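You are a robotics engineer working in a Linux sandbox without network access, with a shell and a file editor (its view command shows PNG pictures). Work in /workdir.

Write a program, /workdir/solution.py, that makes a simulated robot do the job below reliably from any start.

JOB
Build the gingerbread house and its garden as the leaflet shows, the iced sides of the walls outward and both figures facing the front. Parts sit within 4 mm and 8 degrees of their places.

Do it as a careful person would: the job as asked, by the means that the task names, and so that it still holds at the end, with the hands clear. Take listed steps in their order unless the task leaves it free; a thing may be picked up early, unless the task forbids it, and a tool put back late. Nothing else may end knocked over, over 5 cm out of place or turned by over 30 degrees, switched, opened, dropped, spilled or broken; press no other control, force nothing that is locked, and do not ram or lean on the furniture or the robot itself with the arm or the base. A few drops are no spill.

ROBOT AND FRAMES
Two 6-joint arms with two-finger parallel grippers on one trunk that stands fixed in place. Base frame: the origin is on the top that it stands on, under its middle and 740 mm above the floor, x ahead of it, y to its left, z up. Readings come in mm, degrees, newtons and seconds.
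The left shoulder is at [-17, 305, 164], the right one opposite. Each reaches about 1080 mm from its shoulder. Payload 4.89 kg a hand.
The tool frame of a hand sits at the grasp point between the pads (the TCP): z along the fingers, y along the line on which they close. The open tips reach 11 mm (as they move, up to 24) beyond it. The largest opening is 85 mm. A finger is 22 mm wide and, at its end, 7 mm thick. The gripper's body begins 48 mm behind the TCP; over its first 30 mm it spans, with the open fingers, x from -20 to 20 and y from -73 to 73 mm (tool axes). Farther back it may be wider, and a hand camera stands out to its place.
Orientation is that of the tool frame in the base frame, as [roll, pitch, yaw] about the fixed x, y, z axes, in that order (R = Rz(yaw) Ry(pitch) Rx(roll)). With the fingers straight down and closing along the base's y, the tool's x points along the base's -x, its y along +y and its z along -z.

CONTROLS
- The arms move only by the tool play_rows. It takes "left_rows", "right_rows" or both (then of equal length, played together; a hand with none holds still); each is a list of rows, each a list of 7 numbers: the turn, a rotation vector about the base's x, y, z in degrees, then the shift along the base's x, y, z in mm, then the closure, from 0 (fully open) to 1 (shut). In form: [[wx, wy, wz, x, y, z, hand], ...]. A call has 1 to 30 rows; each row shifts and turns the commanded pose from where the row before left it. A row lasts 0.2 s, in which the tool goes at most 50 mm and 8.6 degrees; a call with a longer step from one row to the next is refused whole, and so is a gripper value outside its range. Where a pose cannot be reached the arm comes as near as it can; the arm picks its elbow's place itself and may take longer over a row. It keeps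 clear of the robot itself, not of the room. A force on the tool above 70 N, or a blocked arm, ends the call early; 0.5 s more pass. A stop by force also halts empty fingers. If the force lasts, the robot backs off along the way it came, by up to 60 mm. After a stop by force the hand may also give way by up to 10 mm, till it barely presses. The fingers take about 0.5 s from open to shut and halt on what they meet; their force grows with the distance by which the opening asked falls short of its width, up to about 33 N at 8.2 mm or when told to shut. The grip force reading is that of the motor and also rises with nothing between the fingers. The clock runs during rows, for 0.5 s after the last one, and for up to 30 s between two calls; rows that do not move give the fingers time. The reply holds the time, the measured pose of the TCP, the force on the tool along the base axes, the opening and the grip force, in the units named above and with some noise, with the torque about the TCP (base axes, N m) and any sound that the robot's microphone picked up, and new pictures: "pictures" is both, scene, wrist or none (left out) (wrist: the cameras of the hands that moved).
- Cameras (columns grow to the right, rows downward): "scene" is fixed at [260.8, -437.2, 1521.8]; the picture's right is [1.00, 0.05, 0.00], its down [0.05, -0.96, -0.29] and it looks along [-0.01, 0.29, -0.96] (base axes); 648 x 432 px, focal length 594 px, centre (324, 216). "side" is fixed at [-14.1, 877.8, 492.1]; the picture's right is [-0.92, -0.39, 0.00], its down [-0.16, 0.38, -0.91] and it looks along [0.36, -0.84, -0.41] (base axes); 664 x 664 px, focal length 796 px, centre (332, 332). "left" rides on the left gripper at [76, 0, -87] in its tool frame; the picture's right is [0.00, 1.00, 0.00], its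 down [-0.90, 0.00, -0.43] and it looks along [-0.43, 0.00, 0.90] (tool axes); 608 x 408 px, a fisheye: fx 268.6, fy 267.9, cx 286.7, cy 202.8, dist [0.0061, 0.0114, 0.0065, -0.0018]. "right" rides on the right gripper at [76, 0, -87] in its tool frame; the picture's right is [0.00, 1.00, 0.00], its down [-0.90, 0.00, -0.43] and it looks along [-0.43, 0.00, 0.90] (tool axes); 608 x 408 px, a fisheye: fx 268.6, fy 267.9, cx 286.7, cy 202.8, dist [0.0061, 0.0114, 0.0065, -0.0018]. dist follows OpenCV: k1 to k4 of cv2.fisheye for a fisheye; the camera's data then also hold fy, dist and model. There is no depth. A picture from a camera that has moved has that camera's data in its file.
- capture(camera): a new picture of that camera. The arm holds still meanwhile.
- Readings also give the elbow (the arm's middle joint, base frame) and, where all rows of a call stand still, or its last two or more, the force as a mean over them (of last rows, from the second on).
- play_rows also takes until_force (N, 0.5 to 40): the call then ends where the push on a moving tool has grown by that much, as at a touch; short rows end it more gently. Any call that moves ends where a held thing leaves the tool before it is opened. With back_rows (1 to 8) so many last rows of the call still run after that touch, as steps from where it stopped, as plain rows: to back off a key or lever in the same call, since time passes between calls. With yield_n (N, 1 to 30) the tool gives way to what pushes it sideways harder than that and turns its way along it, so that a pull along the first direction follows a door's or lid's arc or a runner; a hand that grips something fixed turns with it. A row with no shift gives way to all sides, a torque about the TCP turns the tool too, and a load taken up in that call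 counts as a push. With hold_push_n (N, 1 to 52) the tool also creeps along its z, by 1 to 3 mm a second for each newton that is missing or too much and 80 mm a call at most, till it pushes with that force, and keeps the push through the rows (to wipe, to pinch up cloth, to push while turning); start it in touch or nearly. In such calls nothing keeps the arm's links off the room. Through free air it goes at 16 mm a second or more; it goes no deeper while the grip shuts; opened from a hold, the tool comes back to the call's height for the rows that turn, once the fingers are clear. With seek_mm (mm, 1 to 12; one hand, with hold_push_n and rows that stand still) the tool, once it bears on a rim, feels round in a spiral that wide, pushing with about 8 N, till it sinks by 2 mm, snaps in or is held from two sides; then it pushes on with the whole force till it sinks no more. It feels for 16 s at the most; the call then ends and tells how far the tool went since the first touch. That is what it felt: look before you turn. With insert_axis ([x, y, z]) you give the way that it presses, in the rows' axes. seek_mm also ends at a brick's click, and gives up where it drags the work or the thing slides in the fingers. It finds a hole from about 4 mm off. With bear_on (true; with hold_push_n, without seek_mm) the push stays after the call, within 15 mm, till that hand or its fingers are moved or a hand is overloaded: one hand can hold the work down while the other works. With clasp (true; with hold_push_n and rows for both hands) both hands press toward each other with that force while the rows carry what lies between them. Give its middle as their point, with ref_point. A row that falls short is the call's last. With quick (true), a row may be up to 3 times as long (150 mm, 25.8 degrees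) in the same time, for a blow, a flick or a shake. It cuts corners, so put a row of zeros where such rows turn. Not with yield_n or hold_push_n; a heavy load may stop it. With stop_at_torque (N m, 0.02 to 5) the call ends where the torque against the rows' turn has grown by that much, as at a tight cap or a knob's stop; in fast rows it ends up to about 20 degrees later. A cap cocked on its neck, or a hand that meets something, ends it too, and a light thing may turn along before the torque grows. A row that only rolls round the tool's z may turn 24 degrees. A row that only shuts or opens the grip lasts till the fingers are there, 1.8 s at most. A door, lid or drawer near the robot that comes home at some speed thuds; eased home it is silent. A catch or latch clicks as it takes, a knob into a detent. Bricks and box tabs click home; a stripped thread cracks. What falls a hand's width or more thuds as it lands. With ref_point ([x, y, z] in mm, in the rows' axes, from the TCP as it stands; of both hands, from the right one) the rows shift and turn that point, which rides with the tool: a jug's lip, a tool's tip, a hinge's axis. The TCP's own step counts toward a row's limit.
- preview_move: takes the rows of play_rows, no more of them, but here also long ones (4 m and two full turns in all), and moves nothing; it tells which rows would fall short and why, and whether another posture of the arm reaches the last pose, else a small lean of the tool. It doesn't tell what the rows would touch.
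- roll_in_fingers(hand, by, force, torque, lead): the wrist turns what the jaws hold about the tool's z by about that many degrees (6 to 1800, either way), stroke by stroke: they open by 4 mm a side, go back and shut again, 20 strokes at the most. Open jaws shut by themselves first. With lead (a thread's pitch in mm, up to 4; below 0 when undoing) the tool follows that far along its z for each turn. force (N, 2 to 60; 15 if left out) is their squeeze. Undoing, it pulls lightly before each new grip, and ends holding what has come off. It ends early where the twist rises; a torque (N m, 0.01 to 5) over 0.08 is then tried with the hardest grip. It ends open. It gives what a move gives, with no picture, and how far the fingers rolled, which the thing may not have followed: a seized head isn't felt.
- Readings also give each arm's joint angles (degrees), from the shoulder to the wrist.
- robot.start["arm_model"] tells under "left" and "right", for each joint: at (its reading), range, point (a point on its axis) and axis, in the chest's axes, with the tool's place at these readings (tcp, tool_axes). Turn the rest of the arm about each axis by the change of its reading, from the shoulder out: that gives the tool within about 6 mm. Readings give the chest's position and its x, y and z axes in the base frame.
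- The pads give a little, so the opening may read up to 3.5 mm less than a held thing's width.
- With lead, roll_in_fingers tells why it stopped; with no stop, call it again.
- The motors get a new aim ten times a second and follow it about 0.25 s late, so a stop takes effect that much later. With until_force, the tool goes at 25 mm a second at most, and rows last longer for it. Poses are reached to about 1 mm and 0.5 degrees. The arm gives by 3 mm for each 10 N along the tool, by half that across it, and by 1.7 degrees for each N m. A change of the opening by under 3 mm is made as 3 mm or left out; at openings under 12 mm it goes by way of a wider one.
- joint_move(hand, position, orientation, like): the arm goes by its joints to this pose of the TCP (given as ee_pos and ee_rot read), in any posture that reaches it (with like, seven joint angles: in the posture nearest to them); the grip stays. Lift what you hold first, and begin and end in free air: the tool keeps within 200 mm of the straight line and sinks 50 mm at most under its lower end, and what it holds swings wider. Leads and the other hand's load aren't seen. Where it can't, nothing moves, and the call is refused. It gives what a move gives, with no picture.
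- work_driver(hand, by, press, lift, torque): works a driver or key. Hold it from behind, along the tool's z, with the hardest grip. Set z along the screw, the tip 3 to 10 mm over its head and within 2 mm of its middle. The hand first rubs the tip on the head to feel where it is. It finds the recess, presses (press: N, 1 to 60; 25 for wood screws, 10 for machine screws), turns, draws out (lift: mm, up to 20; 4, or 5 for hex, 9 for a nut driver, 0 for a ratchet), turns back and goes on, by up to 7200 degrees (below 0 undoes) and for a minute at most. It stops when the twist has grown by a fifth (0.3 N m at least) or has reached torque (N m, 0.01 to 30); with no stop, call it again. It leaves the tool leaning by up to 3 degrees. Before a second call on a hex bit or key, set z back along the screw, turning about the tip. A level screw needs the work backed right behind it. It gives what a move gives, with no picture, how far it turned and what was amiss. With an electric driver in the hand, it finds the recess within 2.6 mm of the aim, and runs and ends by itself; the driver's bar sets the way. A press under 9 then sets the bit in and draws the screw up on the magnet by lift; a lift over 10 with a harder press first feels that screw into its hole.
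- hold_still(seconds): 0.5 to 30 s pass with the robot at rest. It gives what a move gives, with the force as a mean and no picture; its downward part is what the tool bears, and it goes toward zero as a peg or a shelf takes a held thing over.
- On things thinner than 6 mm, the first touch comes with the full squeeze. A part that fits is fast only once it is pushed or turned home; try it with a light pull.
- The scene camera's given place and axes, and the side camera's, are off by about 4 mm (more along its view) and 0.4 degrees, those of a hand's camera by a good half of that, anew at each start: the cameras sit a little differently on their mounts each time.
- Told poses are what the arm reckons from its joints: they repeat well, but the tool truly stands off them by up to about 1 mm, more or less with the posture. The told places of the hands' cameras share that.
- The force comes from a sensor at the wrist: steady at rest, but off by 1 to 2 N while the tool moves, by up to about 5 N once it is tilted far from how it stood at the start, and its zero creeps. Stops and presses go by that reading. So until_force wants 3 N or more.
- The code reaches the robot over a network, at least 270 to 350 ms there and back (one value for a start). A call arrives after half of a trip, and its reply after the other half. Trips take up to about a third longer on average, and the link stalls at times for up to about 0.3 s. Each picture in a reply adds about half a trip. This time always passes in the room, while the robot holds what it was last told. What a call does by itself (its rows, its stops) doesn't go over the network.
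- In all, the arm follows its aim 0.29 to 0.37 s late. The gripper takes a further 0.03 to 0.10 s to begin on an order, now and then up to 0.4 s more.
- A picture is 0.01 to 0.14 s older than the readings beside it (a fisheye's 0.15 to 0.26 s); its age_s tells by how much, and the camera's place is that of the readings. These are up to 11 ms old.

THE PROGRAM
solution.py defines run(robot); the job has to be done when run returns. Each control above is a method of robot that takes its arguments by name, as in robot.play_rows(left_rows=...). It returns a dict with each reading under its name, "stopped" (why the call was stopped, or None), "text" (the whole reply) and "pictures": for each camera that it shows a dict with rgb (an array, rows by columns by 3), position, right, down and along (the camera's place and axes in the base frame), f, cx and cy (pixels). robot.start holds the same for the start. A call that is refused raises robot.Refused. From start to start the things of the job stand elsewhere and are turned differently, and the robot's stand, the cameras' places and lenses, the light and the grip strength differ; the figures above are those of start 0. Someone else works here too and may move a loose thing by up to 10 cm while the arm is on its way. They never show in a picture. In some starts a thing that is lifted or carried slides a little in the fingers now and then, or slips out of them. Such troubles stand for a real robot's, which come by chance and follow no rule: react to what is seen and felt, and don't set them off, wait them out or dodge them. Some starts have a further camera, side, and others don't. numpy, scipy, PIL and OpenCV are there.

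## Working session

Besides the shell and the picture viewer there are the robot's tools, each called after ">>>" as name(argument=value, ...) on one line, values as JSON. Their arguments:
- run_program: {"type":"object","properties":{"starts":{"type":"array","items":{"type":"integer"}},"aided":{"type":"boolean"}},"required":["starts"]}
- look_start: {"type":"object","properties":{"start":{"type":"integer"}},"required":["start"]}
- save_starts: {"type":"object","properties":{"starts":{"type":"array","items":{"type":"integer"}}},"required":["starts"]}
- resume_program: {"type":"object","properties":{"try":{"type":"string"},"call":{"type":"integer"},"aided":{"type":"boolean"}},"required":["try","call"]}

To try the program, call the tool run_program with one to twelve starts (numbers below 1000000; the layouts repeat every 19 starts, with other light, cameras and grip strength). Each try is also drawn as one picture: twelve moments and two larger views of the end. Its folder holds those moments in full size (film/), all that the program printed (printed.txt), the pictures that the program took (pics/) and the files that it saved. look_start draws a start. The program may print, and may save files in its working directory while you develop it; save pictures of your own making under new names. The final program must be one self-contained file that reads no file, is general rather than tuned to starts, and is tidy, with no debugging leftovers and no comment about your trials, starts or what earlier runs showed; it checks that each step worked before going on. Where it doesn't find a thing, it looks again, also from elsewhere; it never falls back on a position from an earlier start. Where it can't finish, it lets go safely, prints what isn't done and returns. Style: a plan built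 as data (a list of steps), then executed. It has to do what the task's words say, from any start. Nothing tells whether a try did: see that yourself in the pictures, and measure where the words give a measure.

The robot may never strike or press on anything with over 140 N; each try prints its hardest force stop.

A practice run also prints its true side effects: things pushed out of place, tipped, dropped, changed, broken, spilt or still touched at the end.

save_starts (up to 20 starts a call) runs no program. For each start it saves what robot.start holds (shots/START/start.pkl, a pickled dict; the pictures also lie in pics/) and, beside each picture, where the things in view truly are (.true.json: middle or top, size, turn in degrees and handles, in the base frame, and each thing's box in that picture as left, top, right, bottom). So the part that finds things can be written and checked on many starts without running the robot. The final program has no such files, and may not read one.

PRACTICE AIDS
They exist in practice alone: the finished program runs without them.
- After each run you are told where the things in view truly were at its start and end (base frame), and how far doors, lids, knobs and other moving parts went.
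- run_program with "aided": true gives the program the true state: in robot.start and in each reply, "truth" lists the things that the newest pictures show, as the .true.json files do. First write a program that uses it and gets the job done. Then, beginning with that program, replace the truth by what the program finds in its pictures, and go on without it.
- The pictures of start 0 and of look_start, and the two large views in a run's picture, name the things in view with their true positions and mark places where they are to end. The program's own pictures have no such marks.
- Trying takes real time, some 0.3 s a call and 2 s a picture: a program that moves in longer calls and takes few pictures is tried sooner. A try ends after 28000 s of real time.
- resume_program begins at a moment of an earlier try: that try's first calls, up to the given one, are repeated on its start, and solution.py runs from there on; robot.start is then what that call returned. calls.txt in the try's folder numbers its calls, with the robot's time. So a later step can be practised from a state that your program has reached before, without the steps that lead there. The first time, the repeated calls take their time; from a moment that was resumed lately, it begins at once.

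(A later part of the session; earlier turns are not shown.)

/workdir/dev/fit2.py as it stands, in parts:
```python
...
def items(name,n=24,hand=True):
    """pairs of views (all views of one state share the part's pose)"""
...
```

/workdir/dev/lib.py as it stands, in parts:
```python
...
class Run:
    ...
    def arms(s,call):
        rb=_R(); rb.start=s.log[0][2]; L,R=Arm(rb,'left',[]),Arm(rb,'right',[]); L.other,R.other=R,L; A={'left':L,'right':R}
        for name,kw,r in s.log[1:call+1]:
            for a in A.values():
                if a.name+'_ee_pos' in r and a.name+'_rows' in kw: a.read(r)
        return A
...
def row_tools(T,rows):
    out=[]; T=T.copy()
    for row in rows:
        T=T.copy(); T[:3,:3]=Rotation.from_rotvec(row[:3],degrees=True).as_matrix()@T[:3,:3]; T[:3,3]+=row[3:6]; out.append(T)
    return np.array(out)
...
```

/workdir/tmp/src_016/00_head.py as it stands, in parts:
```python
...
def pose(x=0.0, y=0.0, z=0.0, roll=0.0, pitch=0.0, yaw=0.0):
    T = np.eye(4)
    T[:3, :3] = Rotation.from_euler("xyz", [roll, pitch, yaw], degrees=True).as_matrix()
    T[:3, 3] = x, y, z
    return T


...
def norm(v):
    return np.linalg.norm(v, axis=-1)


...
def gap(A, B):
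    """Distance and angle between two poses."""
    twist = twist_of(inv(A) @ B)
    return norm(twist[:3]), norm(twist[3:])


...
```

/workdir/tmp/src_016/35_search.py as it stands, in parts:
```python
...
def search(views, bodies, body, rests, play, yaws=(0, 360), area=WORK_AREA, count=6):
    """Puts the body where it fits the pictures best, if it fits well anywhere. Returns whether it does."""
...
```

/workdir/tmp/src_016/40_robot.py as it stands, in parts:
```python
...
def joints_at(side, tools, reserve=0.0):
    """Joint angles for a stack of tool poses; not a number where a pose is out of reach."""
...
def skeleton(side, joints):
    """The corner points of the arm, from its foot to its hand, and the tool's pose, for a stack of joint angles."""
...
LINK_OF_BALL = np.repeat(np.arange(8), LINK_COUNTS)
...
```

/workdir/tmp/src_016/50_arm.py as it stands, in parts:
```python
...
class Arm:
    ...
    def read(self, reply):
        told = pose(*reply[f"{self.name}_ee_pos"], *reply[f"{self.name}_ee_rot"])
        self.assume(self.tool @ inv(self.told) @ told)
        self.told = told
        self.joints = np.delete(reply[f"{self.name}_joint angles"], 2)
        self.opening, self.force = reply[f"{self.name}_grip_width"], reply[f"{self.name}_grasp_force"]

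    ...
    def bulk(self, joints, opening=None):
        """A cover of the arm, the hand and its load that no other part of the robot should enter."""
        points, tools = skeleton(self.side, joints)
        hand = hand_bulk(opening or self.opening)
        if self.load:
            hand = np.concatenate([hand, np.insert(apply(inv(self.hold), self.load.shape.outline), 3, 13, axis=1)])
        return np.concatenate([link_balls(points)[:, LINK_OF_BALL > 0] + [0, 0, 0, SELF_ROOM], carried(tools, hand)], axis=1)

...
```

```bash
cd /workdir; export OMP_NUM_THREADS=1; cat > dev/short.py <<'EOF'
exec(open('/workdir/dev/lib.py').read())
import re
for d in sorted(glob.glob('/workdir/runs/01[2-9]_*')+glob.glob('/workdir/runs/02*')):
    if not os.path.exists(d+'/rec.pkl'): continue
    if len(sys.argv)>1 and not re.search(sys.argv[1],d): continue
    log=pickle.load(open(d+'/rec.pkl','rb')); last={h:log[0][2] for h in('left','right')}
    for i,(name,kw,r) in enumerate(log[1:],1):
        for h in('left','right'):
            if h+'_rows' in kw:
                T0=pose(*last[h][h+'_ee_pos'],*last[h][h+'_ee_rot']); tools=row_tools(T0,np.array(kw[h+'_rows'])); T1=pose(*r[h+'_ee_pos'],*r[h+'_ee_rot'])
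                g=gap(tools[-1],T1)
                if not r['stopped'] and (g[0]>6 or g[1]>3.5):
                    side=1 if h=='left' else -1
                    J=joints_at(side,tools)
                    print(d[-11:],i,h,len(tools),'gap %.1f %.1f'%g,'want',J[-1].round(0),'got',np.delete(r[h+'_joint angles'],2).round(0),r[h+'_joint angles'][2],'|',[l[:150] for l in r['text'].splitlines() if 'short' in l or 'reach' in l or 'near' in l])
                last[h]=r
EOF
python3 dev/short.py
```

```text
012_start11 162 left 16 gap 197.5 27.5 want [nan nan nan nan nan nan] got [ 78. -17. 159. 165.  98. -96.] 0.0 | ["left hand out of reach, approached as far as the arm can: row 8 (row 8: the arm would meet the robot's body; short by 9.0 mm and 1.0 degrees)"]
012_start11 245 left 6 gap 7.9 0.5 want [nan nan nan nan nan nan] got [  0. -12. 159. 166.  44. 162.] 0.0 | []
012_start11 249 left 6 gap 7.9 0.5 want [nan nan nan nan nan nan] got [  0. -12. 159. 166.  44. 162.] 0.0 | ["left hand out of reach, approached as far as the arm can: row 3 (row 3: the arm would meet the robot's body; short by 3.0 mm and 0.0 degrees)"]
012_start11 253 left 6 gap 7.9 0.5 want [nan nan nan nan nan nan] got [  0. -12. 159. 166.  44. 162.] 0.0 | ["left hand out of reach, approached as far as the arm can: row 3 (row 3: the arm would meet the robot's body; short by 3.0 mm and 0.0 degrees)"]
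/012_start3 194 left 11 gap 10.0 0.1 want [nan nan nan nan nan nan] got [-16. -36. 159. 120. 102. -75.] 0.0 | []
/012_start3 264 left 10 gap 8.7 0.3 want [nan nan nan nan nan nan] got [-16. -36. 159. 120. 102. 104.] 0.0 | ["left hand out of reach, approached as far as the arm can: row 8 (row 8: the arm would meet the robot's body; short by 3.0 mm and 0.0 degrees)"]
/012_start3 422 left 30 gap 99.0 13.0 want [ 44.  -8. 157. 200.  94. -96.] got [  39.  -30.  159.  190.   96. -106.] 0.0 | ["left hand out of reach, approached as far as the arm can: row 26 (row 26: the arm would meet the robot's body; short by 5.0 mm and 2.0 degrees)"]
/012_start3 423 left 5 gap 58.9 8.2 want [nan nan nan nan nan nan] got [  39.  -29.  159.  191.   96. -105.] 0.0 | ["left hand out of reach, approached as far as the arm can: row 1 (row 1: the arm would meet the robot's body; short by 27.0 mm and 4.0 degrees)"]
/013_start9 682 right 28 gap 390.0 55.2 want [  50.   44.   77.  152.   49. -100.] got [ 57.   9.  70.  92.  69. -54.] 0.0 | ['right hand out of reach, approached as far as the arm can: row 12 (row 12: the arm would meet the other arm; short by 5.0 mm and 1.0 degrees)']
014_start23 469 right 13 gap 20.2 0.1 want [ 72.  62.  37.  54. 135. 109.] got [ 71.  60.  44.  58. 136. 108.] 0.0 | ["right hand out of reach, approached as far as the arm can: row 8 (row 8: the arm would meet the robot's body; short by 4.0 mm and 0.0 degrees)"]
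014_start23 470 right 13 gap 43.0 0.1 want [ 73.  66.  28.  47. 134. 110.] got [ 71.  60.  43.  58. 136. 108.] 0.0 | ["right hand out of reach, approached as far as the arm can: row 2 (row 2: the arm would meet the robot's body; short by 4.0 mm and 0.0 degrees)"]
014_start23 471 right 13 gap 45.1 0.0 want [ 73.  66.  27.  47. 134. 111.] got [ 71.  60.  43.  58. 136. 108.] 0.0 | ["right hand out of reach, approached as far as the arm can: row 1 (row 1: the arm would meet the robot's body; short by 4.0 mm and 0.0 degrees)"]
014_start23 472 right 13 gap 45.0 0.0 want [ 73.  66.  27.  47. 134. 111.] got [ 71.  60.  43.  58. 136. 108.] 0.0 | ["right hand out of reach, approached as far as the arm can: row 1 (row 1: the arm would meet the robot's body; short by 4.0 mm and 0.0 degrees)"]
014_start23 473 right 13 gap 45.0 0.0 want [ 73.  66.  27.  47. 134. 111.] got [ 71.  60.  43.  58. 136. 108.] 0.0 | ["right hand out of reach, approached as far as the arm can: row 1 (row 1: the arm would meet the robot's body; short by 4.0 mm and 0.0 degrees)"]
014_start23 474 right 13 gap 45.0 0.0 want [ 73.  66.  27.  47. 134. 111.] got [ 71.  60.  43.  58. 136. 108.] 0.0 | ["right hand out of reach, approached as far as the arm can: row 1 (row 1: the arm would meet the robot's body; short by 4.0 mm and 0.0 degrees)"]
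014_start23 475 right 13 gap 45.0 0.0 want [ 73.  66.  27.  47. 134. 111.] got [ 71.  60.  43.  58. 136. 108.] 0.0 | ["right hand out of reach, approached as far as the arm can: row 1 (row 1: the arm would meet the robot's body; short by 4.0 mm and 0.0 degrees)"]
014_start23 476 right 13 gap 45.0 0.0 want [ 73.  66.  27.  47. 134. 111.] got [ 71.  60.  43.  58. 136. 108.] 0.0 | ["right hand out of reach, approached as far as the arm can: row 1 (row 1: the arm would meet the robot's body; short by 4.0 mm and 0.0 degrees)"]
014_start23 477 right 13 gap 45.0 0.0 want [ 73.  66.  27.  47. 134. 111.] got [ 71.  60.  43.  58. 136. 108.] 0.0 | ["right hand out of reach, approached as far as the arm can: row 1 (row 1: the arm would meet the robot's body; short by 4.0 mm and 0.0 degrees)"]
014_start23 478 right 13 gap 45.0 0.0 want [ 73.  66.  27.  47. 134. 111.] got [ 71.  60.  43.  58. 136. 108.] 0.0 | ["right hand out of reach, approached as far as the arm can: row 1 (row 1: the arm would meet the robot's body; short by 4.0 mm and 0.0 degrees)"]
014_start23 479 right 13 gap 45.0 0.0 want [ 73.  66.  27.  47. 134. 111.] got [ 71.  60.  43.  58. 136. 108.] 0.0 | ["right hand out of reach, approached as far as the arm can: row 1 (row 1: the arm would meet the robot's body; short by 4.0 mm and 0.0 degrees)"]
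014_start23 480 right 13 gap 45.0 0.0 want [ 73.  66.  27.  47. 134. 111.] got [ 71.  60.  43.  58. 136. 108.] 0.0 | ["right hand out of reach, approached as far as the arm can: row 1 (row 1: the arm would meet the robot's body; short by 4.0 mm and 0.0 degrees)"]
014_start35 491 right 5 gap 11.2 3.3 want [ 70.  65.  19.  84.  90. -19.] got [ 70.  65.  21.  84.  90. -16.] 0.0 | ["right hand out of reach, approached as far as the arm can: row 2 (row 2: the arm would meet the robot's body; short by 6.0 mm and 2.0 degrees)"]
014_start35 512 right 15 gap 11.1 3.1 want [ 70.  66.  18.  84.  90. 162.] got [ 70.  65.  19.  82.  90. 159.] 0.0 | ["right hand out of reach, approached as far as the arm can: row 12 (row 12: the arm would meet the robot's body; short by 6.0 mm and 2.0 degrees)"]
016_start20 62 right 30 gap 733.2 142.5 want [ 70. -25.  75.  50.  90.   0.] got [ 54.  47.  51. 105.  50. 127.] 0.0 | ['right hand out of reach, approached as far as the arm can: row 6 (row 6: the arm would meet the other arm; short by 10.0 mm and 2.0 degrees)']
016_start20 63 right 26 gap 733.3 142.5 want [ 70. -25.  75.  50.  90.   0.] got [ 54.  47.  51. 105.  50. 127.] 0.0 | ['right hand out of reach, approached as far as the arm can: row 1 (row 1: the arm would meet the other arm; short by 4.0 mm and 1.0 degrees)']
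016_start20 64 right 26 gap 733.3 142.5 want [ 70. -25.  75.  50.  90.   0.] got [ 54.  47.  51. 105.  50. 127.] 0.0 | ['right hand out of reach, approached as far as the arm can: row 1 (row 1: the arm would meet the other arm; short by 5.0 mm and 1.0 degrees)']
016_start20 65 right 26 gap 733.3 142.5 want [ 70. -25.  75.  50.  90.   0.] got [ 54.  47.  51. 105.  50. 127.] 0.0 | ['right hand out of reach, approached as far as the arm can: row 1 (row 1: the arm would meet the other arm; short by 5.0 mm and 1.0 degrees)']
016_start20 66 right 26 gap 733.3 142.5 want [ 70. -25.  75.  50.  90.   0.] got [ 54.  47.  51. 105.  50. 127.] 0.0 | ['right hand out of reach, approached as far as the arm can: row 1 (row 1: the arm would meet the other arm; short by 5.0 mm and 1.0 degrees)']
016_start20 67 right 26 gap 733.3 142.5 want [ 70. -25.  75.  50.  90.   0.] got [ 54.  47.  51. 105.  50. 127.] 0.0 | ['right hand out of reach, approached as far as the arm can: row 1 (row 1: the arm would meet the other arm; short by 5.0 mm and 1.0 degrees)']
016_start20 68 right 26 gap 733.3 142.5 want [ 70. -25.  75.  50.  90.   0.] got [ 54.  47.  51. 105.  50. 127.] 0.0 | ['right hand out of reach, approached as far as the arm can: row 1 (row 1: the arm would meet the other arm; short by 5.0 mm and 1.0 degrees)']
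016_start20 69 right 26 gap 733.3 142.5 want [ 70. -25.  75.  50.  90.  -0.] got [ 54.  47.  51. 105.  50. 127.] 0.0 | ['right hand out of reach, approached as far as the arm can: row 1 (row 1: the arm would meet the other arm; short by 5.0 mm and 1.0 degrees)']
016_start20 70 right 26 gap 733.3 142.5 want [ 70. -25.  75.  50.  90.   0.] got [ 54.  47.  51. 105.  50. 127.] 0.0 | ['right hand out of reach, approached as far as the arm can: row 1 (row 1: the arm would meet the other arm; short by 5.0 mm and 1.0 degrees)']
016_start20 71 right 26 gap 733.3 142.5 want [ 70. -25.  75.  50.  90.   0.] got [ 54.  47.  51. 105.  50. 127.] 0.0 | ['right hand out of reach, approached as far as the arm can: row 1 (row 1: the arm would meet the other arm; short by 5.0 mm and 1.0 degrees)']
016_start20 72 right 26 gap 733.3 142.5 want [ 70. -25.  75.  50.  90.   0.] got [ 54.  47.  51. 105.  50. 127.] 0.0 | ['right hand out of reach, approached as far as the arm can: row 1 (row 1: the arm would meet the other arm; short by 5.0 mm and 1.0 degrees)']
016_start20 73 right 26 gap 733.3 142.5 want [ 70. -25.  75.  50.  90.   0.] got [ 54.  47.  51. 105.  50. 127.] 0.0 | ['right hand out of reach, approached as far as the arm can: row 1 (row 1: the arm would meet the other arm; short by 5.0 mm and 1.0 degrees)']
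016_start20 74 right 26 gap 733.3 142.5 want [ 70. -25.  75.  50.  90.   0.] got [ 54.  47.  51. 105.  50. 127.] 0.0 | ['right hand out of reach, approached as far as the arm can: row 1 (row 1: the arm would meet the other arm; short by 5.0 mm and 1.0 degrees)']
016_start20 75 right 26 gap 733.3 142.5 want [ 70. -25.  75.  50.  90.   0.] got [ 54.  47.  51. 105.  50. 127.] 0.0 | ['right hand out of reach, approached as far as the arm can: row 1 (row 1: the arm would meet the other arm; short by 5.0 mm and 1.0 degrees)']
016_start20 76 right 26 gap 733.3 142.5 want [ 70. -25.  75.  50.  90.   0.] got [ 54.  47.  51. 105.  50. 127.] 0.0 | ['right hand out of reach, approached as far as the arm can: row 1 (row 1: the arm would meet the other arm; short by 5.0 mm and 1.0 degrees)']
016_start20 77 right 26 gap 733.3 142.5 want [ 70. -25.  75.  50.  90.  -0.] got [ 54.  47.  51. 105.  50. 127.] 0.0 | ['right hand out of reach, approached as far as the arm can: row 1 (row 1: the arm would meet the other arm; short by 5.0 mm and 1.0 degrees)']
016_start20 78 right 26 gap 733.3 142.5 want [ 70. -25.  75.  50.  90.   0.] got [ 54.  47.  51. 105.  50. 127.] 0.0 | ['right hand out of reach, approached as far as the arm can: row 1 (row 1: the arm would meet the other arm; short by 5.0 mm and 1.0 degrees)']
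016_start20 79 right 26 gap 733.3 142.5 want [ 70. -25.  75.  50.  90.   0.] got [ 54.  47.  51. 105.  50. 127.] 0.0 | ['right hand out of reach, approached as far as the arm can: row 1 (row 1: the arm would meet the other arm; short by 5.0 mm and 1.0 degrees)']
016_start20 80 right 26 gap 733.3 142.5 want [ 70. -25.  75.  50.  90.   0.] got [ 54.  47.  51. 105.  50. 127.] 0.0 | ['right hand out of reach, approached as far as the arm can: row 1 (row 1: the arm would meet the other arm; short by 5.0 mm and 1.0 degrees)']
016_start20 81 right 26 gap 733.3 142.5 want [ 70. -25.  75.  50.  90.   0.] got [ 54.  47.  51. 105.  50. 127.] 0.0 | ['right hand out of reach, approached as far as the arm can: row 1 (row 1: the arm would meet the other arm; short by 5.0 mm and 1.0 degrees)']
016_start20 82 right 26 gap 733.3 142.5 want [ 70. -25.  75.  50.  90.   0.] got [ 54.  47.  51. 105.  50. 127.] 0.0 | ['right hand out of reach, approached as far as the arm can: row 1 (row 1: the arm would meet the other arm; short by 5.0 mm and 1.0 degrees)']
016_start20 83 right 26 gap 733.3 142.5 want [ 70. -25.  75.  50.  90.  -0.] got [ 54.  47.  51. 105.  50. 127.] 0.0 | ['right hand out of reach, approached as far as the arm can: row 1 (row 1: the arm would meet the other arm; short by 5.0 mm and 1.0 degrees)']
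016_start20 84 right 26 gap 733.3 142.5 want [ 70. -25.  75.  50.  90.   0.] got [ 54.  47.  51. 105.  50. 127.] 0.0 | ['right hand out of reach, approached as far as the arm can: row 1 (row 1: the arm would meet the other arm; short by 5.0 mm and 1.0 degrees)']
016_start20 85 right 26 gap 733.3 142.5 want [ 70. -25.  75.  50.  90.   0.] got [ 54.  47.  51. 105.  50. 127.] 0.0 | ['right hand out of reach, approached as far as the arm can: row 1 (row 1: the arm would meet the other arm; short by 5.0 mm and 1.0 degrees)']
016_start20 86 right 26 gap 733.3 142.5 want [ 70. -25.  75.  50.  90.  -0.] got [ 54.  47.  51. 105.  50. 127.] 0.0 | ['right hand out of reach, approached as far as the arm can: row 1 (row 1: the arm would meet the other arm; short by 5.0 mm and 1.0 degrees)']
016_start20 87 right 26 gap 733.3 142.5 want [ 70. -25.  75.  50.  90.   0.] got [ 54.  47.  51. 105.  50. 127.] 0.0 | ['right hand out of reach, approached as far as the arm can: row 1 (row 1: the arm would meet the other arm; short by 5.0 mm and 1.0 degrees)']
016_start20 88 right 26 gap 733.3 142.5 want [ 70. -25.  75.  50.  90.   0.] got [ 54.  47.  51. 105.  50. 127.] 0.0 | ['right hand out of reach, approached as far as the arm can: row 1 (row 1: the arm would meet the other arm; short by 5.0 mm and 1.0 degrees)']
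016_start20 89 right 26 gap 733.3 142.5 want [ 70. -25.  75.  50.  90.  -0.] got [ 54.  47.  51. 105.  50. 127.] 0.0 | ['right hand out of reach, approached as far as the arm can: row 1 (row 1: the arm would meet the other arm; short by 5.0 mm and 1.0 degrees)']
016_start20 90 right 26 gap 733.3 142.5 want [ 70. -25.  75.  50.  90.   0.] got [ 54.  47.  51. 105.  50. 127.] 0.0 | ['right hand out of reach, approached as far as the arm can: row 1 (row 1: the arm would meet the other arm; short by 5.0 mm and 1.0 degrees)']
016_start20 91 right 26 gap 733.3 142.5 want [ 70. -25.  75.  50.  90.   0.] got [ 54.  47.  51. 105.  50. 127.] 0.0 | ['right hand out of reach, approached as far as the arm can: row 1 (row 1: the arm would meet the other arm; short by 5.0 mm and 1.0 degrees)']
016_start20 92 right 26 gap 733.3 142.5 want [ 70. -25.  75.  50.  90.   0.] got [ 54.  47.  51. 105.  50. 127.] 0.0 | ['right hand out of reach, approached as far as the arm can: row 1 (row 1: the arm would meet the other arm; short by 5.0 mm and 1.0 degrees)']
016_start20 93 right 26 gap 733.3 142.5 want [ 70. -25.  75.  50.  90.   0.] got [ 54.  47.  51. 105.  50. 127.] 0.0 | ['right hand out of reach, approached as far as the arm can: row 1 (row 1: the arm would meet the other arm; short by 5.0 mm and 1.0 degrees)']
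016_start20 94 right 26 gap 733.3 142.5 want [ 70. -25.  75.  50.  90.   0.] got [ 54.  47.  51. 105.  50. 127.] 0.0 | ['right hand out of reach, approached as far as the arm can: row 1 (row 1: the arm would meet the other arm; short by 5.0 mm and 1.0 degrees)']
016_start20 95 right 26 gap 733.3 142.5 want [ 70. -25.  75.  50.  90.   0.] got [ 54.  47.  51. 105.  50. 127.] 0.0 | ['right hand out of reach, approached as far as the arm can: row 1 (row 1: the arm would meet the other arm; short by 5.0 mm and 1.0 degrees)']
016_start20 96 right 26 gap 733.3 142.5 want [ 70. -25.  75.  50.  90.   0.] got [ 54.  47.  51. 105.  50. 127.] 0.0 | ['right hand out of reach, approached as far as the arm can: row 1 (row 1: the arm would meet the other arm; short by 5.0 mm and 1.0 degrees)']
016_start20 97 right 26 gap 733.3 142.5 want [ 70. -25.  75.  50.  90.   0.] got [ 54.  47.  51. 105.  50. 127.] 0.0 | ['right hand out of reach, approached as far as the arm can: row 1 (row 1: the arm would meet the other arm; short by 5.0 mm and 1.0 degrees)']
016_start20 98 right 26 gap 733.3 142.5 want [ 70. -25.  75.  50.  90.   0.] got [ 54.  47.  51. 105.  50. 127.] 0.0 | ['right hand out of reach, approached as far as the arm can: row 1 (row 1: the arm would meet the other arm; short by 5.0 mm and 1.0 degrees)']
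016_start20 99 right 26 gap 733.3 142.5 want [ 70. -25.  75.  50.  90.   0.] got [ 54.  47.  51. 105.  50. 127.] 0.0 | ['right hand out of reach, approached as far as the arm can: row 1 (row 1: the arm would meet the other arm; short by 5.0 mm and 1.0 degrees)']
016_start20 100 right 26 gap 733.3 142.5 want [ 70. -25.  75.  50.  90.   0.] got [ 54.  47.  51. 105.  50. 127.] 0.0 | ['right hand out of reach, approached as far as the arm can: row 1 (row 1: the arm would meet the other arm; short by 5.0 mm and 1.0 degrees)']
016_start20 101 right 26 gap 733.3 142.5 want [ 70. -25.  75.  50.  90.   0.] got [ 54.  47.  51. 105.  50. 127.] 0.0 | ['right hand out of reach, approached as far as the arm can: row 1 (row 1: the arm would meet the other arm; short by 5.0 mm and 1.0 degrees)']
016_start20 102 right 26 gap 733.3 142.5 want [ 70. -25.  75.  50.  90.   0.] got [ 54.  47.  51. 105.  50. 127.] 0.0 | ['right hand out of reach, approached as far as the arm can: row 1 (row 1: the arm would meet the other arm; short by 5.0 mm and 1.0 degrees)']
016_start20 103 right 26 gap 733.3 142.5 want [ 70. -25.  75.  50.  90.   0.] got [ 54.  47.  51. 105.  50. 127.] 0.0 | ['right hand out of reach, approached as far as the arm can: row 1 (row 1: the arm would meet the other arm; short by 5.0 mm and 1.0 degrees)']
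016_start20 104 right 26 gap 733.3 142.5 want [ 70. -25.  75.  50.  90.   0.] got [ 54.  47.  51. 105.  50. 127.] 0.0 | ['right hand out of reach, approached as far as the arm can: row 1 (row 1: the arm would meet the other arm; short by 5.0 mm and 1.0 degrees)']
016_start20 105 right 26 gap 733.3 142.5 want [ 70. -25.  75.  50.  90.   0.] got [ 54.  47.  51. 105.  50. 127.] 0.0 | ['right hand out of reach, approached as far as the arm can: row 1 (row 1: the arm would meet the other arm; short by 5.0 mm and 1.0 degrees)']
016_start20 106 right 26 gap 733.3 142.5 want [ 70. -25.  75.  50.  90.   0.] got [ 54.  47.  51. 105.  50. 127.] 0.0 | ['right hand out of reach, approached as far as the arm can: row 1 (row 1: the arm would meet the other arm; short by 5.0 mm and 1.0 degrees)']
016_start20 107 right 26 gap 733.3 142.5 want [ 70. -25.  75.  50.  90.   0.] got [ 54.  47.  51. 105.  50. 127.] 0.0 | ['right hand out of reach, approached as far as the arm can: row 1 (row 1: the arm would meet the other arm; short by 5.0 mm and 1.0 degrees)']
016_start20 108 right 26 gap 733.3 142.5 want [ 70. -25.  75.  50.  90.   0.] got [ 54.  47.  51. 105.  50. 127.] 0.0 | ['right hand out of reach, approached as far as the arm can: row 1 (row 1: the arm would meet the other arm; short by 5.0 mm and 1.0 degrees)']
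016_start20 109 right 26 gap 733.3 142.5 want [ 70. -25.  75.  50.  90.   0.] got [ 54.  47.  51. 105.  50. 127.] 0.0 | ['right hand out of reach, approached as far as the arm can: row 1 (row 1: the arm would meet the other arm; short by 5.0 mm and 1.0 degrees)']
016_start20 110 right 26 gap 733.3 142.5 want [ 70. -25.  75.  50.  90.   0.] got [ 54.  47.  51. 105.  50. 127.] 0.0 | ['right hand out of reach, approached as far as the arm can: row 1 (row 1: the arm would meet the other arm; short by 5.0 mm and 1.0 degrees)']
016_start20 111 right 26 gap 733.3 142.5 want [ 70. -25.  75.  50.  90.  -0.] got [ 54.  47.  51. 105.  50. 127.] 0.0 | ['right hand out of reach, approached as far as the arm can: row 1 (row 1: the arm would meet the other arm; short by 5.0 mm and 1.0 degrees)']
016_start20 112 right 26 gap 733.3 142.5 want [ 70. -25.  75.  50.  90.   0.] got [ 54.  47.  51. 105.  50. 127.] 0.0 | ['right hand out of reach, approached as far as the arm can: row 1 (row 1: the arm would meet the other arm; short by 5.0 mm and 1.0 degrees)']
016_start20 113 right 26 gap 733.3 142.5 want [ 70. -25.  75.  50.  90.   0.] got [ 54.  47.  51. 105.  50. 127.] 0.0 | ['right hand out of reach, approached as far as the arm can: row 1 (row 1: the arm would meet the other arm; short by 5.0 mm and 1.0 degrees)']
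016_start20 114 right 26 gap 733.3 142.5 want [ 70. -25.  75.  50.  90.  -0.] got [ 54.  47.  51. 105.  50. 127.] 0.0 | ['right hand out of reach, approached as far as the arm can: row 1 (row 1: the arm would meet the other arm; short by 5.0 mm and 1.0 degrees)']
016_start20 115 right 26 gap 733.3 142.5 want [ 70. -25.  75.  50.  90.   0.] got [ 54.  47.  51. 105.  50. 127.] 0.0 | ['right hand out of reach, approached as far as the arm can: row 1 (row 1: the arm would meet the other arm; short by 5.0 mm and 1.0 degrees)']
016_start20 116 right 26 gap 733.3 142.5 want [ 70. -25.  75.  50.  90.   0.] got [ 54.  47.  51. 105.  50. 127.] 0.0 | ['right hand out of reach, approached as far as the arm can: row 1 (row 1: the arm would meet the other arm; short by 5.0 mm and 1.0 degrees)']
016_start20 117 right 26 gap 733.3 142.5 want [ 70. -25.  75.  50.  90.   0.] got [ 54.  47.  51. 105.  50. 127.] 0.0 | ['right hand out of reach, approached as far as the arm can: row 1 (row 1: the arm would meet the other arm; short by 5.0 mm and 1.0 degrees)']
016_start20 118 right 26 gap 733.3 142.5 want [ 70. -25.  75.  50.  90.   0.] got [ 54.  47.  51. 105.  50. 127.] 0.0 | ['right hand out of reach, approached as far as the arm can: row 1 (row 1: the arm would meet the other arm; short by 5.0 mm and 1.0 degrees)']
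016_start20 119 right 26 gap 733.3 142.5 want [ 70. -25.  75.  50.  90.   0.] got [ 54.  47.  51. 105.  50. 127.] 0.0 | ['right hand out of reach, approached as far as the arm can: row 1 (row 1: the arm would meet the other arm; short by 5.0 mm and 1.0 degrees)']
016_start35 250 right 30 gap 20.5 6.1 want [ 70.  66.  17.  83.  90. -17.] got [ 69.  67.  17.  78.  92. -13.] 0.0 | ["right hand out of reach, approached as far as the arm can: row 29 (row 29: the arm would meet the robot's body; short by 13.0 mm and 4.0 degrees)"]
/016_start9 27 right 23 gap 368.1 33.6 want [ 45.  30.  90. 104.  68.  24.] got [59. -1. 82. 73. 80. 11.] 0.0 | ['right hand out of reach, approached as far as the arm can: row 10 (row 10: the arm would meet the other arm; short by 10.0 mm and 1.0 degrees)']
```

```bash
cd /workdir; export OMP_NUM_THREADS=1; cat > dev/short2.py <<'EOF'
exec(open('/workdir/dev/lib.py').read())
def lab(n):
    return list(LINK_OF_BALL[LINK_OF_BALL>0])+['hand']*9+['load']*99
for run,c in (('013_start9',682),('016_start20',62),('016_start9',27),('014_start23',469),('014_start35',491),('014_start35',512),('016_start35',250)):
    R=Run(run); A=R.arms(c); a=A['right']; o=a.other
    # the true joints from this reply
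    r=R.log[c][2]
    print(run,c,'R',np.round(r['right_joint angles']),'L',np.round(r['left_joint angles']))
    o.read(r)
    b=a.bulk(a.joints)[0]; ob=o.bulk(o.joints)[0]
    D=norm(b[:,None,:3]-ob[None,:,:3])-b[:,None,3]-ob[None,:,3]; L=lab(0)
    seen=set()
    for k in np.argsort(D.ravel())[:200]:
        i,j=np.unravel_index(k,D.shape)
        if (L[i],L[j]) not in seen and len(seen)<3:
            seen.add((L[i],L[j])); print('   other',L[i],L[j],D[i,j].round(0),b[i].round(0),ob[j].round(0))
    F=a.fixtures; D=norm(b[:,None,:3]-F[None,:,:3])-b[:,None,3]-F[None,:,3]; i,j=np.unravel_index(D.argmin(),D.shape); print('   fix',L[i],j,D[i,j].round(0),b[i].round(0),F[j].round(0))
    print('   pts',skeleton(-1,a.joints)[0][0].round(0).tolist())
EOF
python3 dev/short2.py
```

```text
013_start9 682 R [ 57.   9.   0.  70.  92.  69. -54.] L [-31.   5.   0. 127. 100. 106. -24.]
   other hand 2 28.0 [200. 198. 464.  27.] [154. 315. 472.  71.]
   other hand 3 32.0 [214. 174. 563.  42.] [162. 320. 587.  83.]
   other 7 3 34.0 [223. 153. 576.  61.] [162. 320. 587.  83.]
   fix 3 23 203.0 [ -21. -292.  584.   83.] [-130.    0.  563.   26.]
   pts [[60.0, -420.0, 0.0], [60.0, -420.0, 164.0], [-56.0, -345.0, 164.0], [-21.0, -292.0, 584.0], [89.0, -363.0, 584.0], [298.0, -40.0, 659.0], [191.0, 29.0, 659.0], [244.0, 111.0, 681.0], [223.0, 153.0, 576.0]]
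016_start20 62 R [ 54.  47.   0.  51. 105.  50. 127.] L [-99.   9.   0. 134.  90.  69.   9.]
   other hand 1 16.0 [301. 408. 234.  27.] [196. 442. 164.  87.]
   other hand 2 19.0 [301. 408. 234.  27.] [194. 455. 240.  71.]
   other 7 2 75.0 [367. 356. 324.  61.] [192. 467. 317.  71.]
   fix 2 15 132.0 [  81. -156.  375.   71.] [-86.   0. 353.  26.]
   pts [[60.0, -420.0, 0.0], [60.0, -420.0, 164.0], [-52.0, -339.0, 164.0], [131.0, -88.0, 454.0], [237.0, -165.0, 454.0], [465.0, 149.0, 399.0], [362.0, 224.0, 399.0], [420.0, 304.0, 412.0], [367.0, 356.0, 324.0]]
016_start9 27 R [59. -1.  0. 82. 73. 80. 11.] L [-58. -26.   0. 102.  76.  90. -58.]
   other 7 3 16.0 [167.  56. 529.  61.] [ 78. 188. 545.  83.]
   other hand 3 16.0 [125.  82. 471.  38.] [ 78. 188. 545.  83.]
   other hand 2 23.0 [125.  82. 471.  38.] [ 87. 202. 511.  71.]
   fix hand 19 169.0 [122.  10. 517.  42.] [-108.    0.  458.   26.]
   pts [[60.0, -420.0, 0.0], [60.0, -420.0, 164.0], [-58.0, -349.0, 164.0], [-62.0, -356.0, 589.0], [50.0, -423.0, 589.0], [249.0, -92.0, 654.0], [140.0, -27.0, 654.0], [191.0, 58.0, 641.0], [167.0, 56.0, 529.0]]
014_start23 469 R [ 71.  60.   0.  44.  58. 136. 108.] L [ 39.  20.   0.  85.  75. 112.  94.]
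   other 6 1 -1.0 [201. 398. 218.  67.] [ 60. 420. 164.  87.]
   other 7 1 5.0 [201. 398. 218.  61.] [ 60. 420. 164.  87.]
   other 5 2 35.0 [178. 331. 289.  67.] [ 15. 279. 309.  71.]
   fix 6 40 1.0 [201. 398. 218.  67.] [ 60. 420. 164.  85.]
   pts [[60.0, -420.0, 0.0], [60.0, -420.0, 164.0], [-70.0, -375.0, 164.0], [50.0, -28.0, 378.0], [173.0, -71.0, 378.0], [298.0, 290.0, 289.0], [178.0, 331.0, 289.0], [201.0, 398.0, 218.0], [260.0, 317.0, 161.0]]
014_start35 491 R [ 70.  65.   0.  21.  84.  90. -16.] L [  1. -40.   0.  95.  55.  90.   1.]
   other hand 1 17.0 [197. 446. 193.  38.] [ 60. 420. 164.  87.]
   other 5 hand 20.0 [244. 338. 375.  67.] [208. 301. 476.  27.]
   other 6 hand 20.0 [205. 353. 375.  67.] [208. 301. 476.  27.]
   fix hand 40 19.0 [197. 446. 193.  38.] [ 60. 420. 164.  85.]
   pts [[60.0, -420.0, 0.0], [60.0, -420.0, 164.0], [-69.0, -372.0, 164.0], [65.0, -12.0, 346.0], [187.0, -57.0, 346.0], [324.0, 309.0, 375.0], [205.0, 353.0, 375.0], [239.0, 447.0, 373.0], [238.0, 445.0, 258.0]]
014_start35 512 R [ 70.  65.   0.  19.  82.  90. 159.] L [  0. -40.   0.  95.  55.  90.   0.]
   other 6 hand 18.0 [206. 354. 379.  67.] [208. 298. 476.  27.]
   other 5 hand 18.0 [206. 354. 379.  67.] [208. 298. 476.  27.]
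   other hand 1 19.0 [199. 442. 197.  38.] [ 60. 420. 164.  87.]
   fix hand 40 21.0 [199. 442. 197.  38.] [ 60. 420. 164.  85.]
   pts [[60.0, -420.0, 0.0], [60.0, -420.0, 164.0], [-69.0, -372.0, 164.0], [66.0, -10.0, 341.0], [189.0, -56.0, 341.0], [325.0, 310.0, 379.0], [206.0, 354.0, 379.0], [241.0, 448.0, 376.0], [240.0, 444.0, 261.0]]
016_start35 250 R [ 69.  67.   0.  17.  78.  92. -13.] L [ -0. -40.   0.  95.  55.  90.  -0.]
   other 6 hand 18.0 [210. 356. 379.  67.] [208. 301. 476.  27.]
   other 5 hand 18.0 [210. 356. 379.  67.] [208. 301. 476.  27.]
   other hand 1 24.0 [205. 439. 191.  38.] [ 60. 420. 164.  87.]
   fix hand 40 26.0 [205. 439. 191.  38.] [ 60. 420. 164.  85.]
   pts [[60.0, -420.0, 0.0], [60.0, -420.0, 164.0], [-69.0, -371.0, 164.0], [69.0, -6.0, 333.0], [191.0, -53.0, 333.0], [329.0, 311.0, 379.0], [210.0, 356.0, 379.0], [245.0, 450.0, 371.0], [245.0, 440.0, 256.0]]
```

```bash
cd /workdir; export OMP_NUM_THREADS=1; cat > dev/short3.py <<'EOF'
exec(open('/workdir/dev/lib.py').read())
# clearance of candidate hand models from the other arm's shoulder / upper arm, in passed and in stopped rows
def seg(P,a,b):
    t=np.clip(((P-a)@(b-a))/((b-a)@(b-a)),0,1); return norm(P-a-t[...,None]*(b-a))
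HP={'tcp':[(0,0,0)],'mid':[(0,0,-62)],'wide':[(0,40,-62),(0,-40,-62)],'wtip':[(0,42,0),(0,-42,0)],'cam':[(62,0,-105)],'flange':[(0,0,-127)],'w3':[(0,0,-242)]}
def feats(side,J,Jo):
    pts,tools=skeleton(side,J); op=skeleton(-side,Jo)[0][0]; out=[]
    for k,p in HP.items():
        P=np.einsum('kij,pj->kpi',tools[:,:3,:3],np.array(p,float))+tools[:,None,:3,3]
        out.append([seg(P,op[0],op[1]).min(1),seg(P,op[1],op[2]).min(1),seg(P,op[2],op[3]).min(1),seg(P,op[3],op[4]).min(1),seg(P,op[4],op[5]).min(1)])
    return np.array(out).transpose(2,0,1)
OK=[];ST=[]
for d in sorted(glob.glob('/workdir/runs/01[2-9]_*')):
    if not os.path.exists(d+'/rec.pkl'): continue
    log=pickle.load(open(d+'/rec.pkl','rb')); last={h:log[0][2] for h in('left','right')}; n=0
    for i,(name,kw,r) in enumerate(log[1:],1):
        for h,o in(('left','right'),('right','left')):
            if h+'_rows' in kw:
                side=1 if h=='left' else -1; Jo=np.delete(last[o][o+'_joint angles'],2)
                if 'would meet' in r['text']:
                    if r[h+'_joint angles'][3]<158 and n!=i-1: ST.append((d[-10:],i,'other' if 'other arm;' in r['text'] else 'body',feats(side,np.delete(r[h+'_joint angles'],2),Jo)[0]))
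                    n=i
                elif not r['stopped']:
                    T0=pose(*last[h][h+'_ee_pos'],*last[h][h+'_ee_rot']); J=joints_at(side,row_tools(T0,np.array(kw[h+'_rows']))); J=J[~np.isnan(J[:,0])]
                    if len(J): OK.append(feats(side,J,Jo))
                last[h]=r
OK=np.concatenate(OK); print(list(HP),'cols: base, shoulder, upper, elbow, fore'); print('ok min\n',OK.min(0).T.round(0)); print('ok 20th\n',np.sort(OK,0)[20].T.round(0))
for s in ST:
    F=s[3]; c=np.unravel_index(F.argmin(),F.shape)[1]; print(s[:3]); print(F.T[np.sort(np.argsort(F.min(0))[:2])].round(0),np.sort(np.argsort(F.min(0))[:2]))
EOF
python3 dev/short3.py
```

```text
['tcp', 'mid', 'wide', 'wtip', 'cam', 'flange', 'w3'] cols: base, shoulder, upper, elbow, fore
ok min
 [[139. 149. 132. 116. 140. 160. 149.]
 [131. 149. 132. 106. 136. 160. 132.]
 [111. 146. 122.  95. 130. 145. 149.]
 [135. 152. 137. 131. 143. 159. 157.]
 [ 96. 134. 103.  82. 120. 154. 148.]]
ok 20th
 [[140. 152. 133. 118. 147. 165. 165.]
 [135. 154. 136. 118. 146. 164. 163.]
 [124. 152. 135. 104. 138. 160. 154.]
 [172. 179. 150. 162. 161. 165. 165.]
 [107. 141. 120.  95. 126. 161. 150.]]
('013_start9', 682, 'other')
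[[124. 150. 154. 130. 224. 177. 243.]
 [178. 166. 169. 181. 232. 177. 243.]] [2 3]
('14_start23', 469, 'body')
[[328. 277. 278. 328. 206. 225. 153.]
 [334. 279. 278. 333. 214. 225. 153.]] [0 1]
('14_start35', 491, 'body')
[[177. 180. 142. 136. 191. 202. 276.]
 [180. 180. 142. 140. 188. 202. 276.]] [0 1]
('14_start35', 512, 'body')
[[179. 183. 144. 137. 211. 206. 280.]
 [182. 183. 144. 140. 211. 206. 280.]] [0 1]
('16_start20', 62, 'other')
[[132. 188. 178. 116. 235. 250. 362.]
 [120. 161. 143.  97. 164. 207. 290.]] [1 2]
('16_start35', 250, 'body')
[[185. 187. 149. 144. 197. 208. 279.]
 [188. 187. 149. 148. 192. 208. 279.]] [0 1]
('016_start9', 27, 'other')
[[183. 168. 132. 150. 185. 160. 197.]
 [204. 173. 137. 174. 185. 160. 197.]] [2 3]
```

```bash
cd /workdir; export OMP_NUM_THREADS=1; cat > dev/short3.py <<'EOF'
exec(open('/workdir/dev/lib.py').read())
def seg(P,a,b):
    t=np.clip(((P-a)@(b-a))/((b-a)@(b-a)+1e-9),0,1); return norm(P-a-t[...,None]*(b-a))
names=['base','sh','upper','elb','fore','w1','w2','w3','hand','cam','wide','wtip','direct']
def segs(side,J):
    p,T=skeleton(side,J); t=lambda *v:T[:,:3,:3]@np.array(v,float)+T[:,:3,3]
    S=[(p[:,i],p[:,i+1]) for i in range(8)]+[(p[:,8],t(0,0,20)),(t(40,0,-120),t(78,0,-99)),(t(0,60,-62),t(0,-60,-62)),(t(0,45,0),t(0,-45,0)),(p[:,1],p[:,4])]
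    return np.array(S).transpose(2,0,1,3)
def feats(side,J,Jo):
    A=segs(side,J); B=np.concatenate([segs(-side,Jo)[0],[[(-30,0,90),(-180,0,800)],[(0,0,0),(0,0,164)]]])
    f=np.linspace(0,1,25)[:,None]; P=A[:,:,None,0]*(1-f)+A[:,:,None,1]*f
    return np.stack([seg(P,a,b).min(-1) for a,b in B],-1)
OK=[];ST=[]
for d in sorted(glob.glob('/workdir/runs/01[2-9]_*')):
    if not os.path.exists(d+'/rec.pkl'): continue
    log=pickle.load(open(d+'/rec.pkl','rb')); last={h:log[0][2] for h in('left','right')}; n=0
    for i,(name,kw,r) in enumerate(log[1:],1):
        for h,o in(('left','right'),('right','left')):
            if h+'_rows' in kw:
                side=1 if h=='left' else -1; Jo=np.delete(last[o][o+'_joint angles'],2)
                if 'would meet' in r['text']:
                    if r[h+'_joint angles'][3]<158 and n!=i-1: ST.append((d[-10:],i,'other' if 'other arm;' in r['text'] else 'body',feats(side,np.delete(r[h+'_joint angles'],2),Jo)[0]))
                    n=i
                elif not r['stopped']:
                    T0=pose(*last[h][h+'_ee_pos'],*last[h][h+'_ee_rot']); J=joints_at(side,row_tools(T0,np.array(kw[h+'_rows']))); J=J[~np.isnan(J[:,0])]
                    if len(J): OK.append(feats(side,J,Jo).min(0))
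                last[h]=r
OK=np.array(OK); n2=names+['mast','trunk']; M=np.full(OK.shape[1:],0.)+OK.min(0); M[:,:13]=np.minimum(M[:,:13],M[:,:13].T)
for s in ST:
    F=s[3]; D=F-M+(F>260)*1000; print(s[:3],[f'{names[i]}-{n2[j]} {F[i,j]:.0f}/{M[i,j]:.0f}' for i,j in (np.unravel_index(k,D.shape) for k in np.argsort(D.ravel())[:5])])
EOF
python3 dev/short3.py
```

```text
('013_start9', 682, 'other') ['hand-upper 115/95', 'w3-elb 177/154', 'wtip-upper 124/94', 'w3-upper 177/145', 'wide-elb 166/122']
('14_start23', 469, 'body') ['w2-direct 96/118', 'w1-direct 96/118', 'fore-direct 214/235', 'w3-direct 122/138', 'w1-base 194/196']
('14_start35', 491, 'body') ['direct-trunk 253/247', 'wide-sh 123/114', 'wide-direct 123/114', 'wide-base 123/113', 'elb-trunk 193/181']
('14_start35', 512, 'body') ['direct-trunk 251/247', 'elb-trunk 189/181', 'upper-trunk 168/157', 'wide-sh 125/114', 'wide-direct 125/114']
('16_start20', 62, 'other') ['hand-sh 116/115', 'wtip-upper 95/94', 'wtip-sh 116/105', 'hand-upper 108/95', 'wide-upper 136/104']
('16_start35', 250, 'body') ['elb-trunk 182/181', 'direct-trunk 248/247', 'upper-trunk 162/157', 'w1-wtip 96/81', 'w2-wtip 96/81']
('016_start9', 27, 'other') ['wide-elb 121/122', 'w3-elb 160/154', 'wide-upper 115/104', 'w3-upper 160/145', 'cam-elb 173/132']
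```

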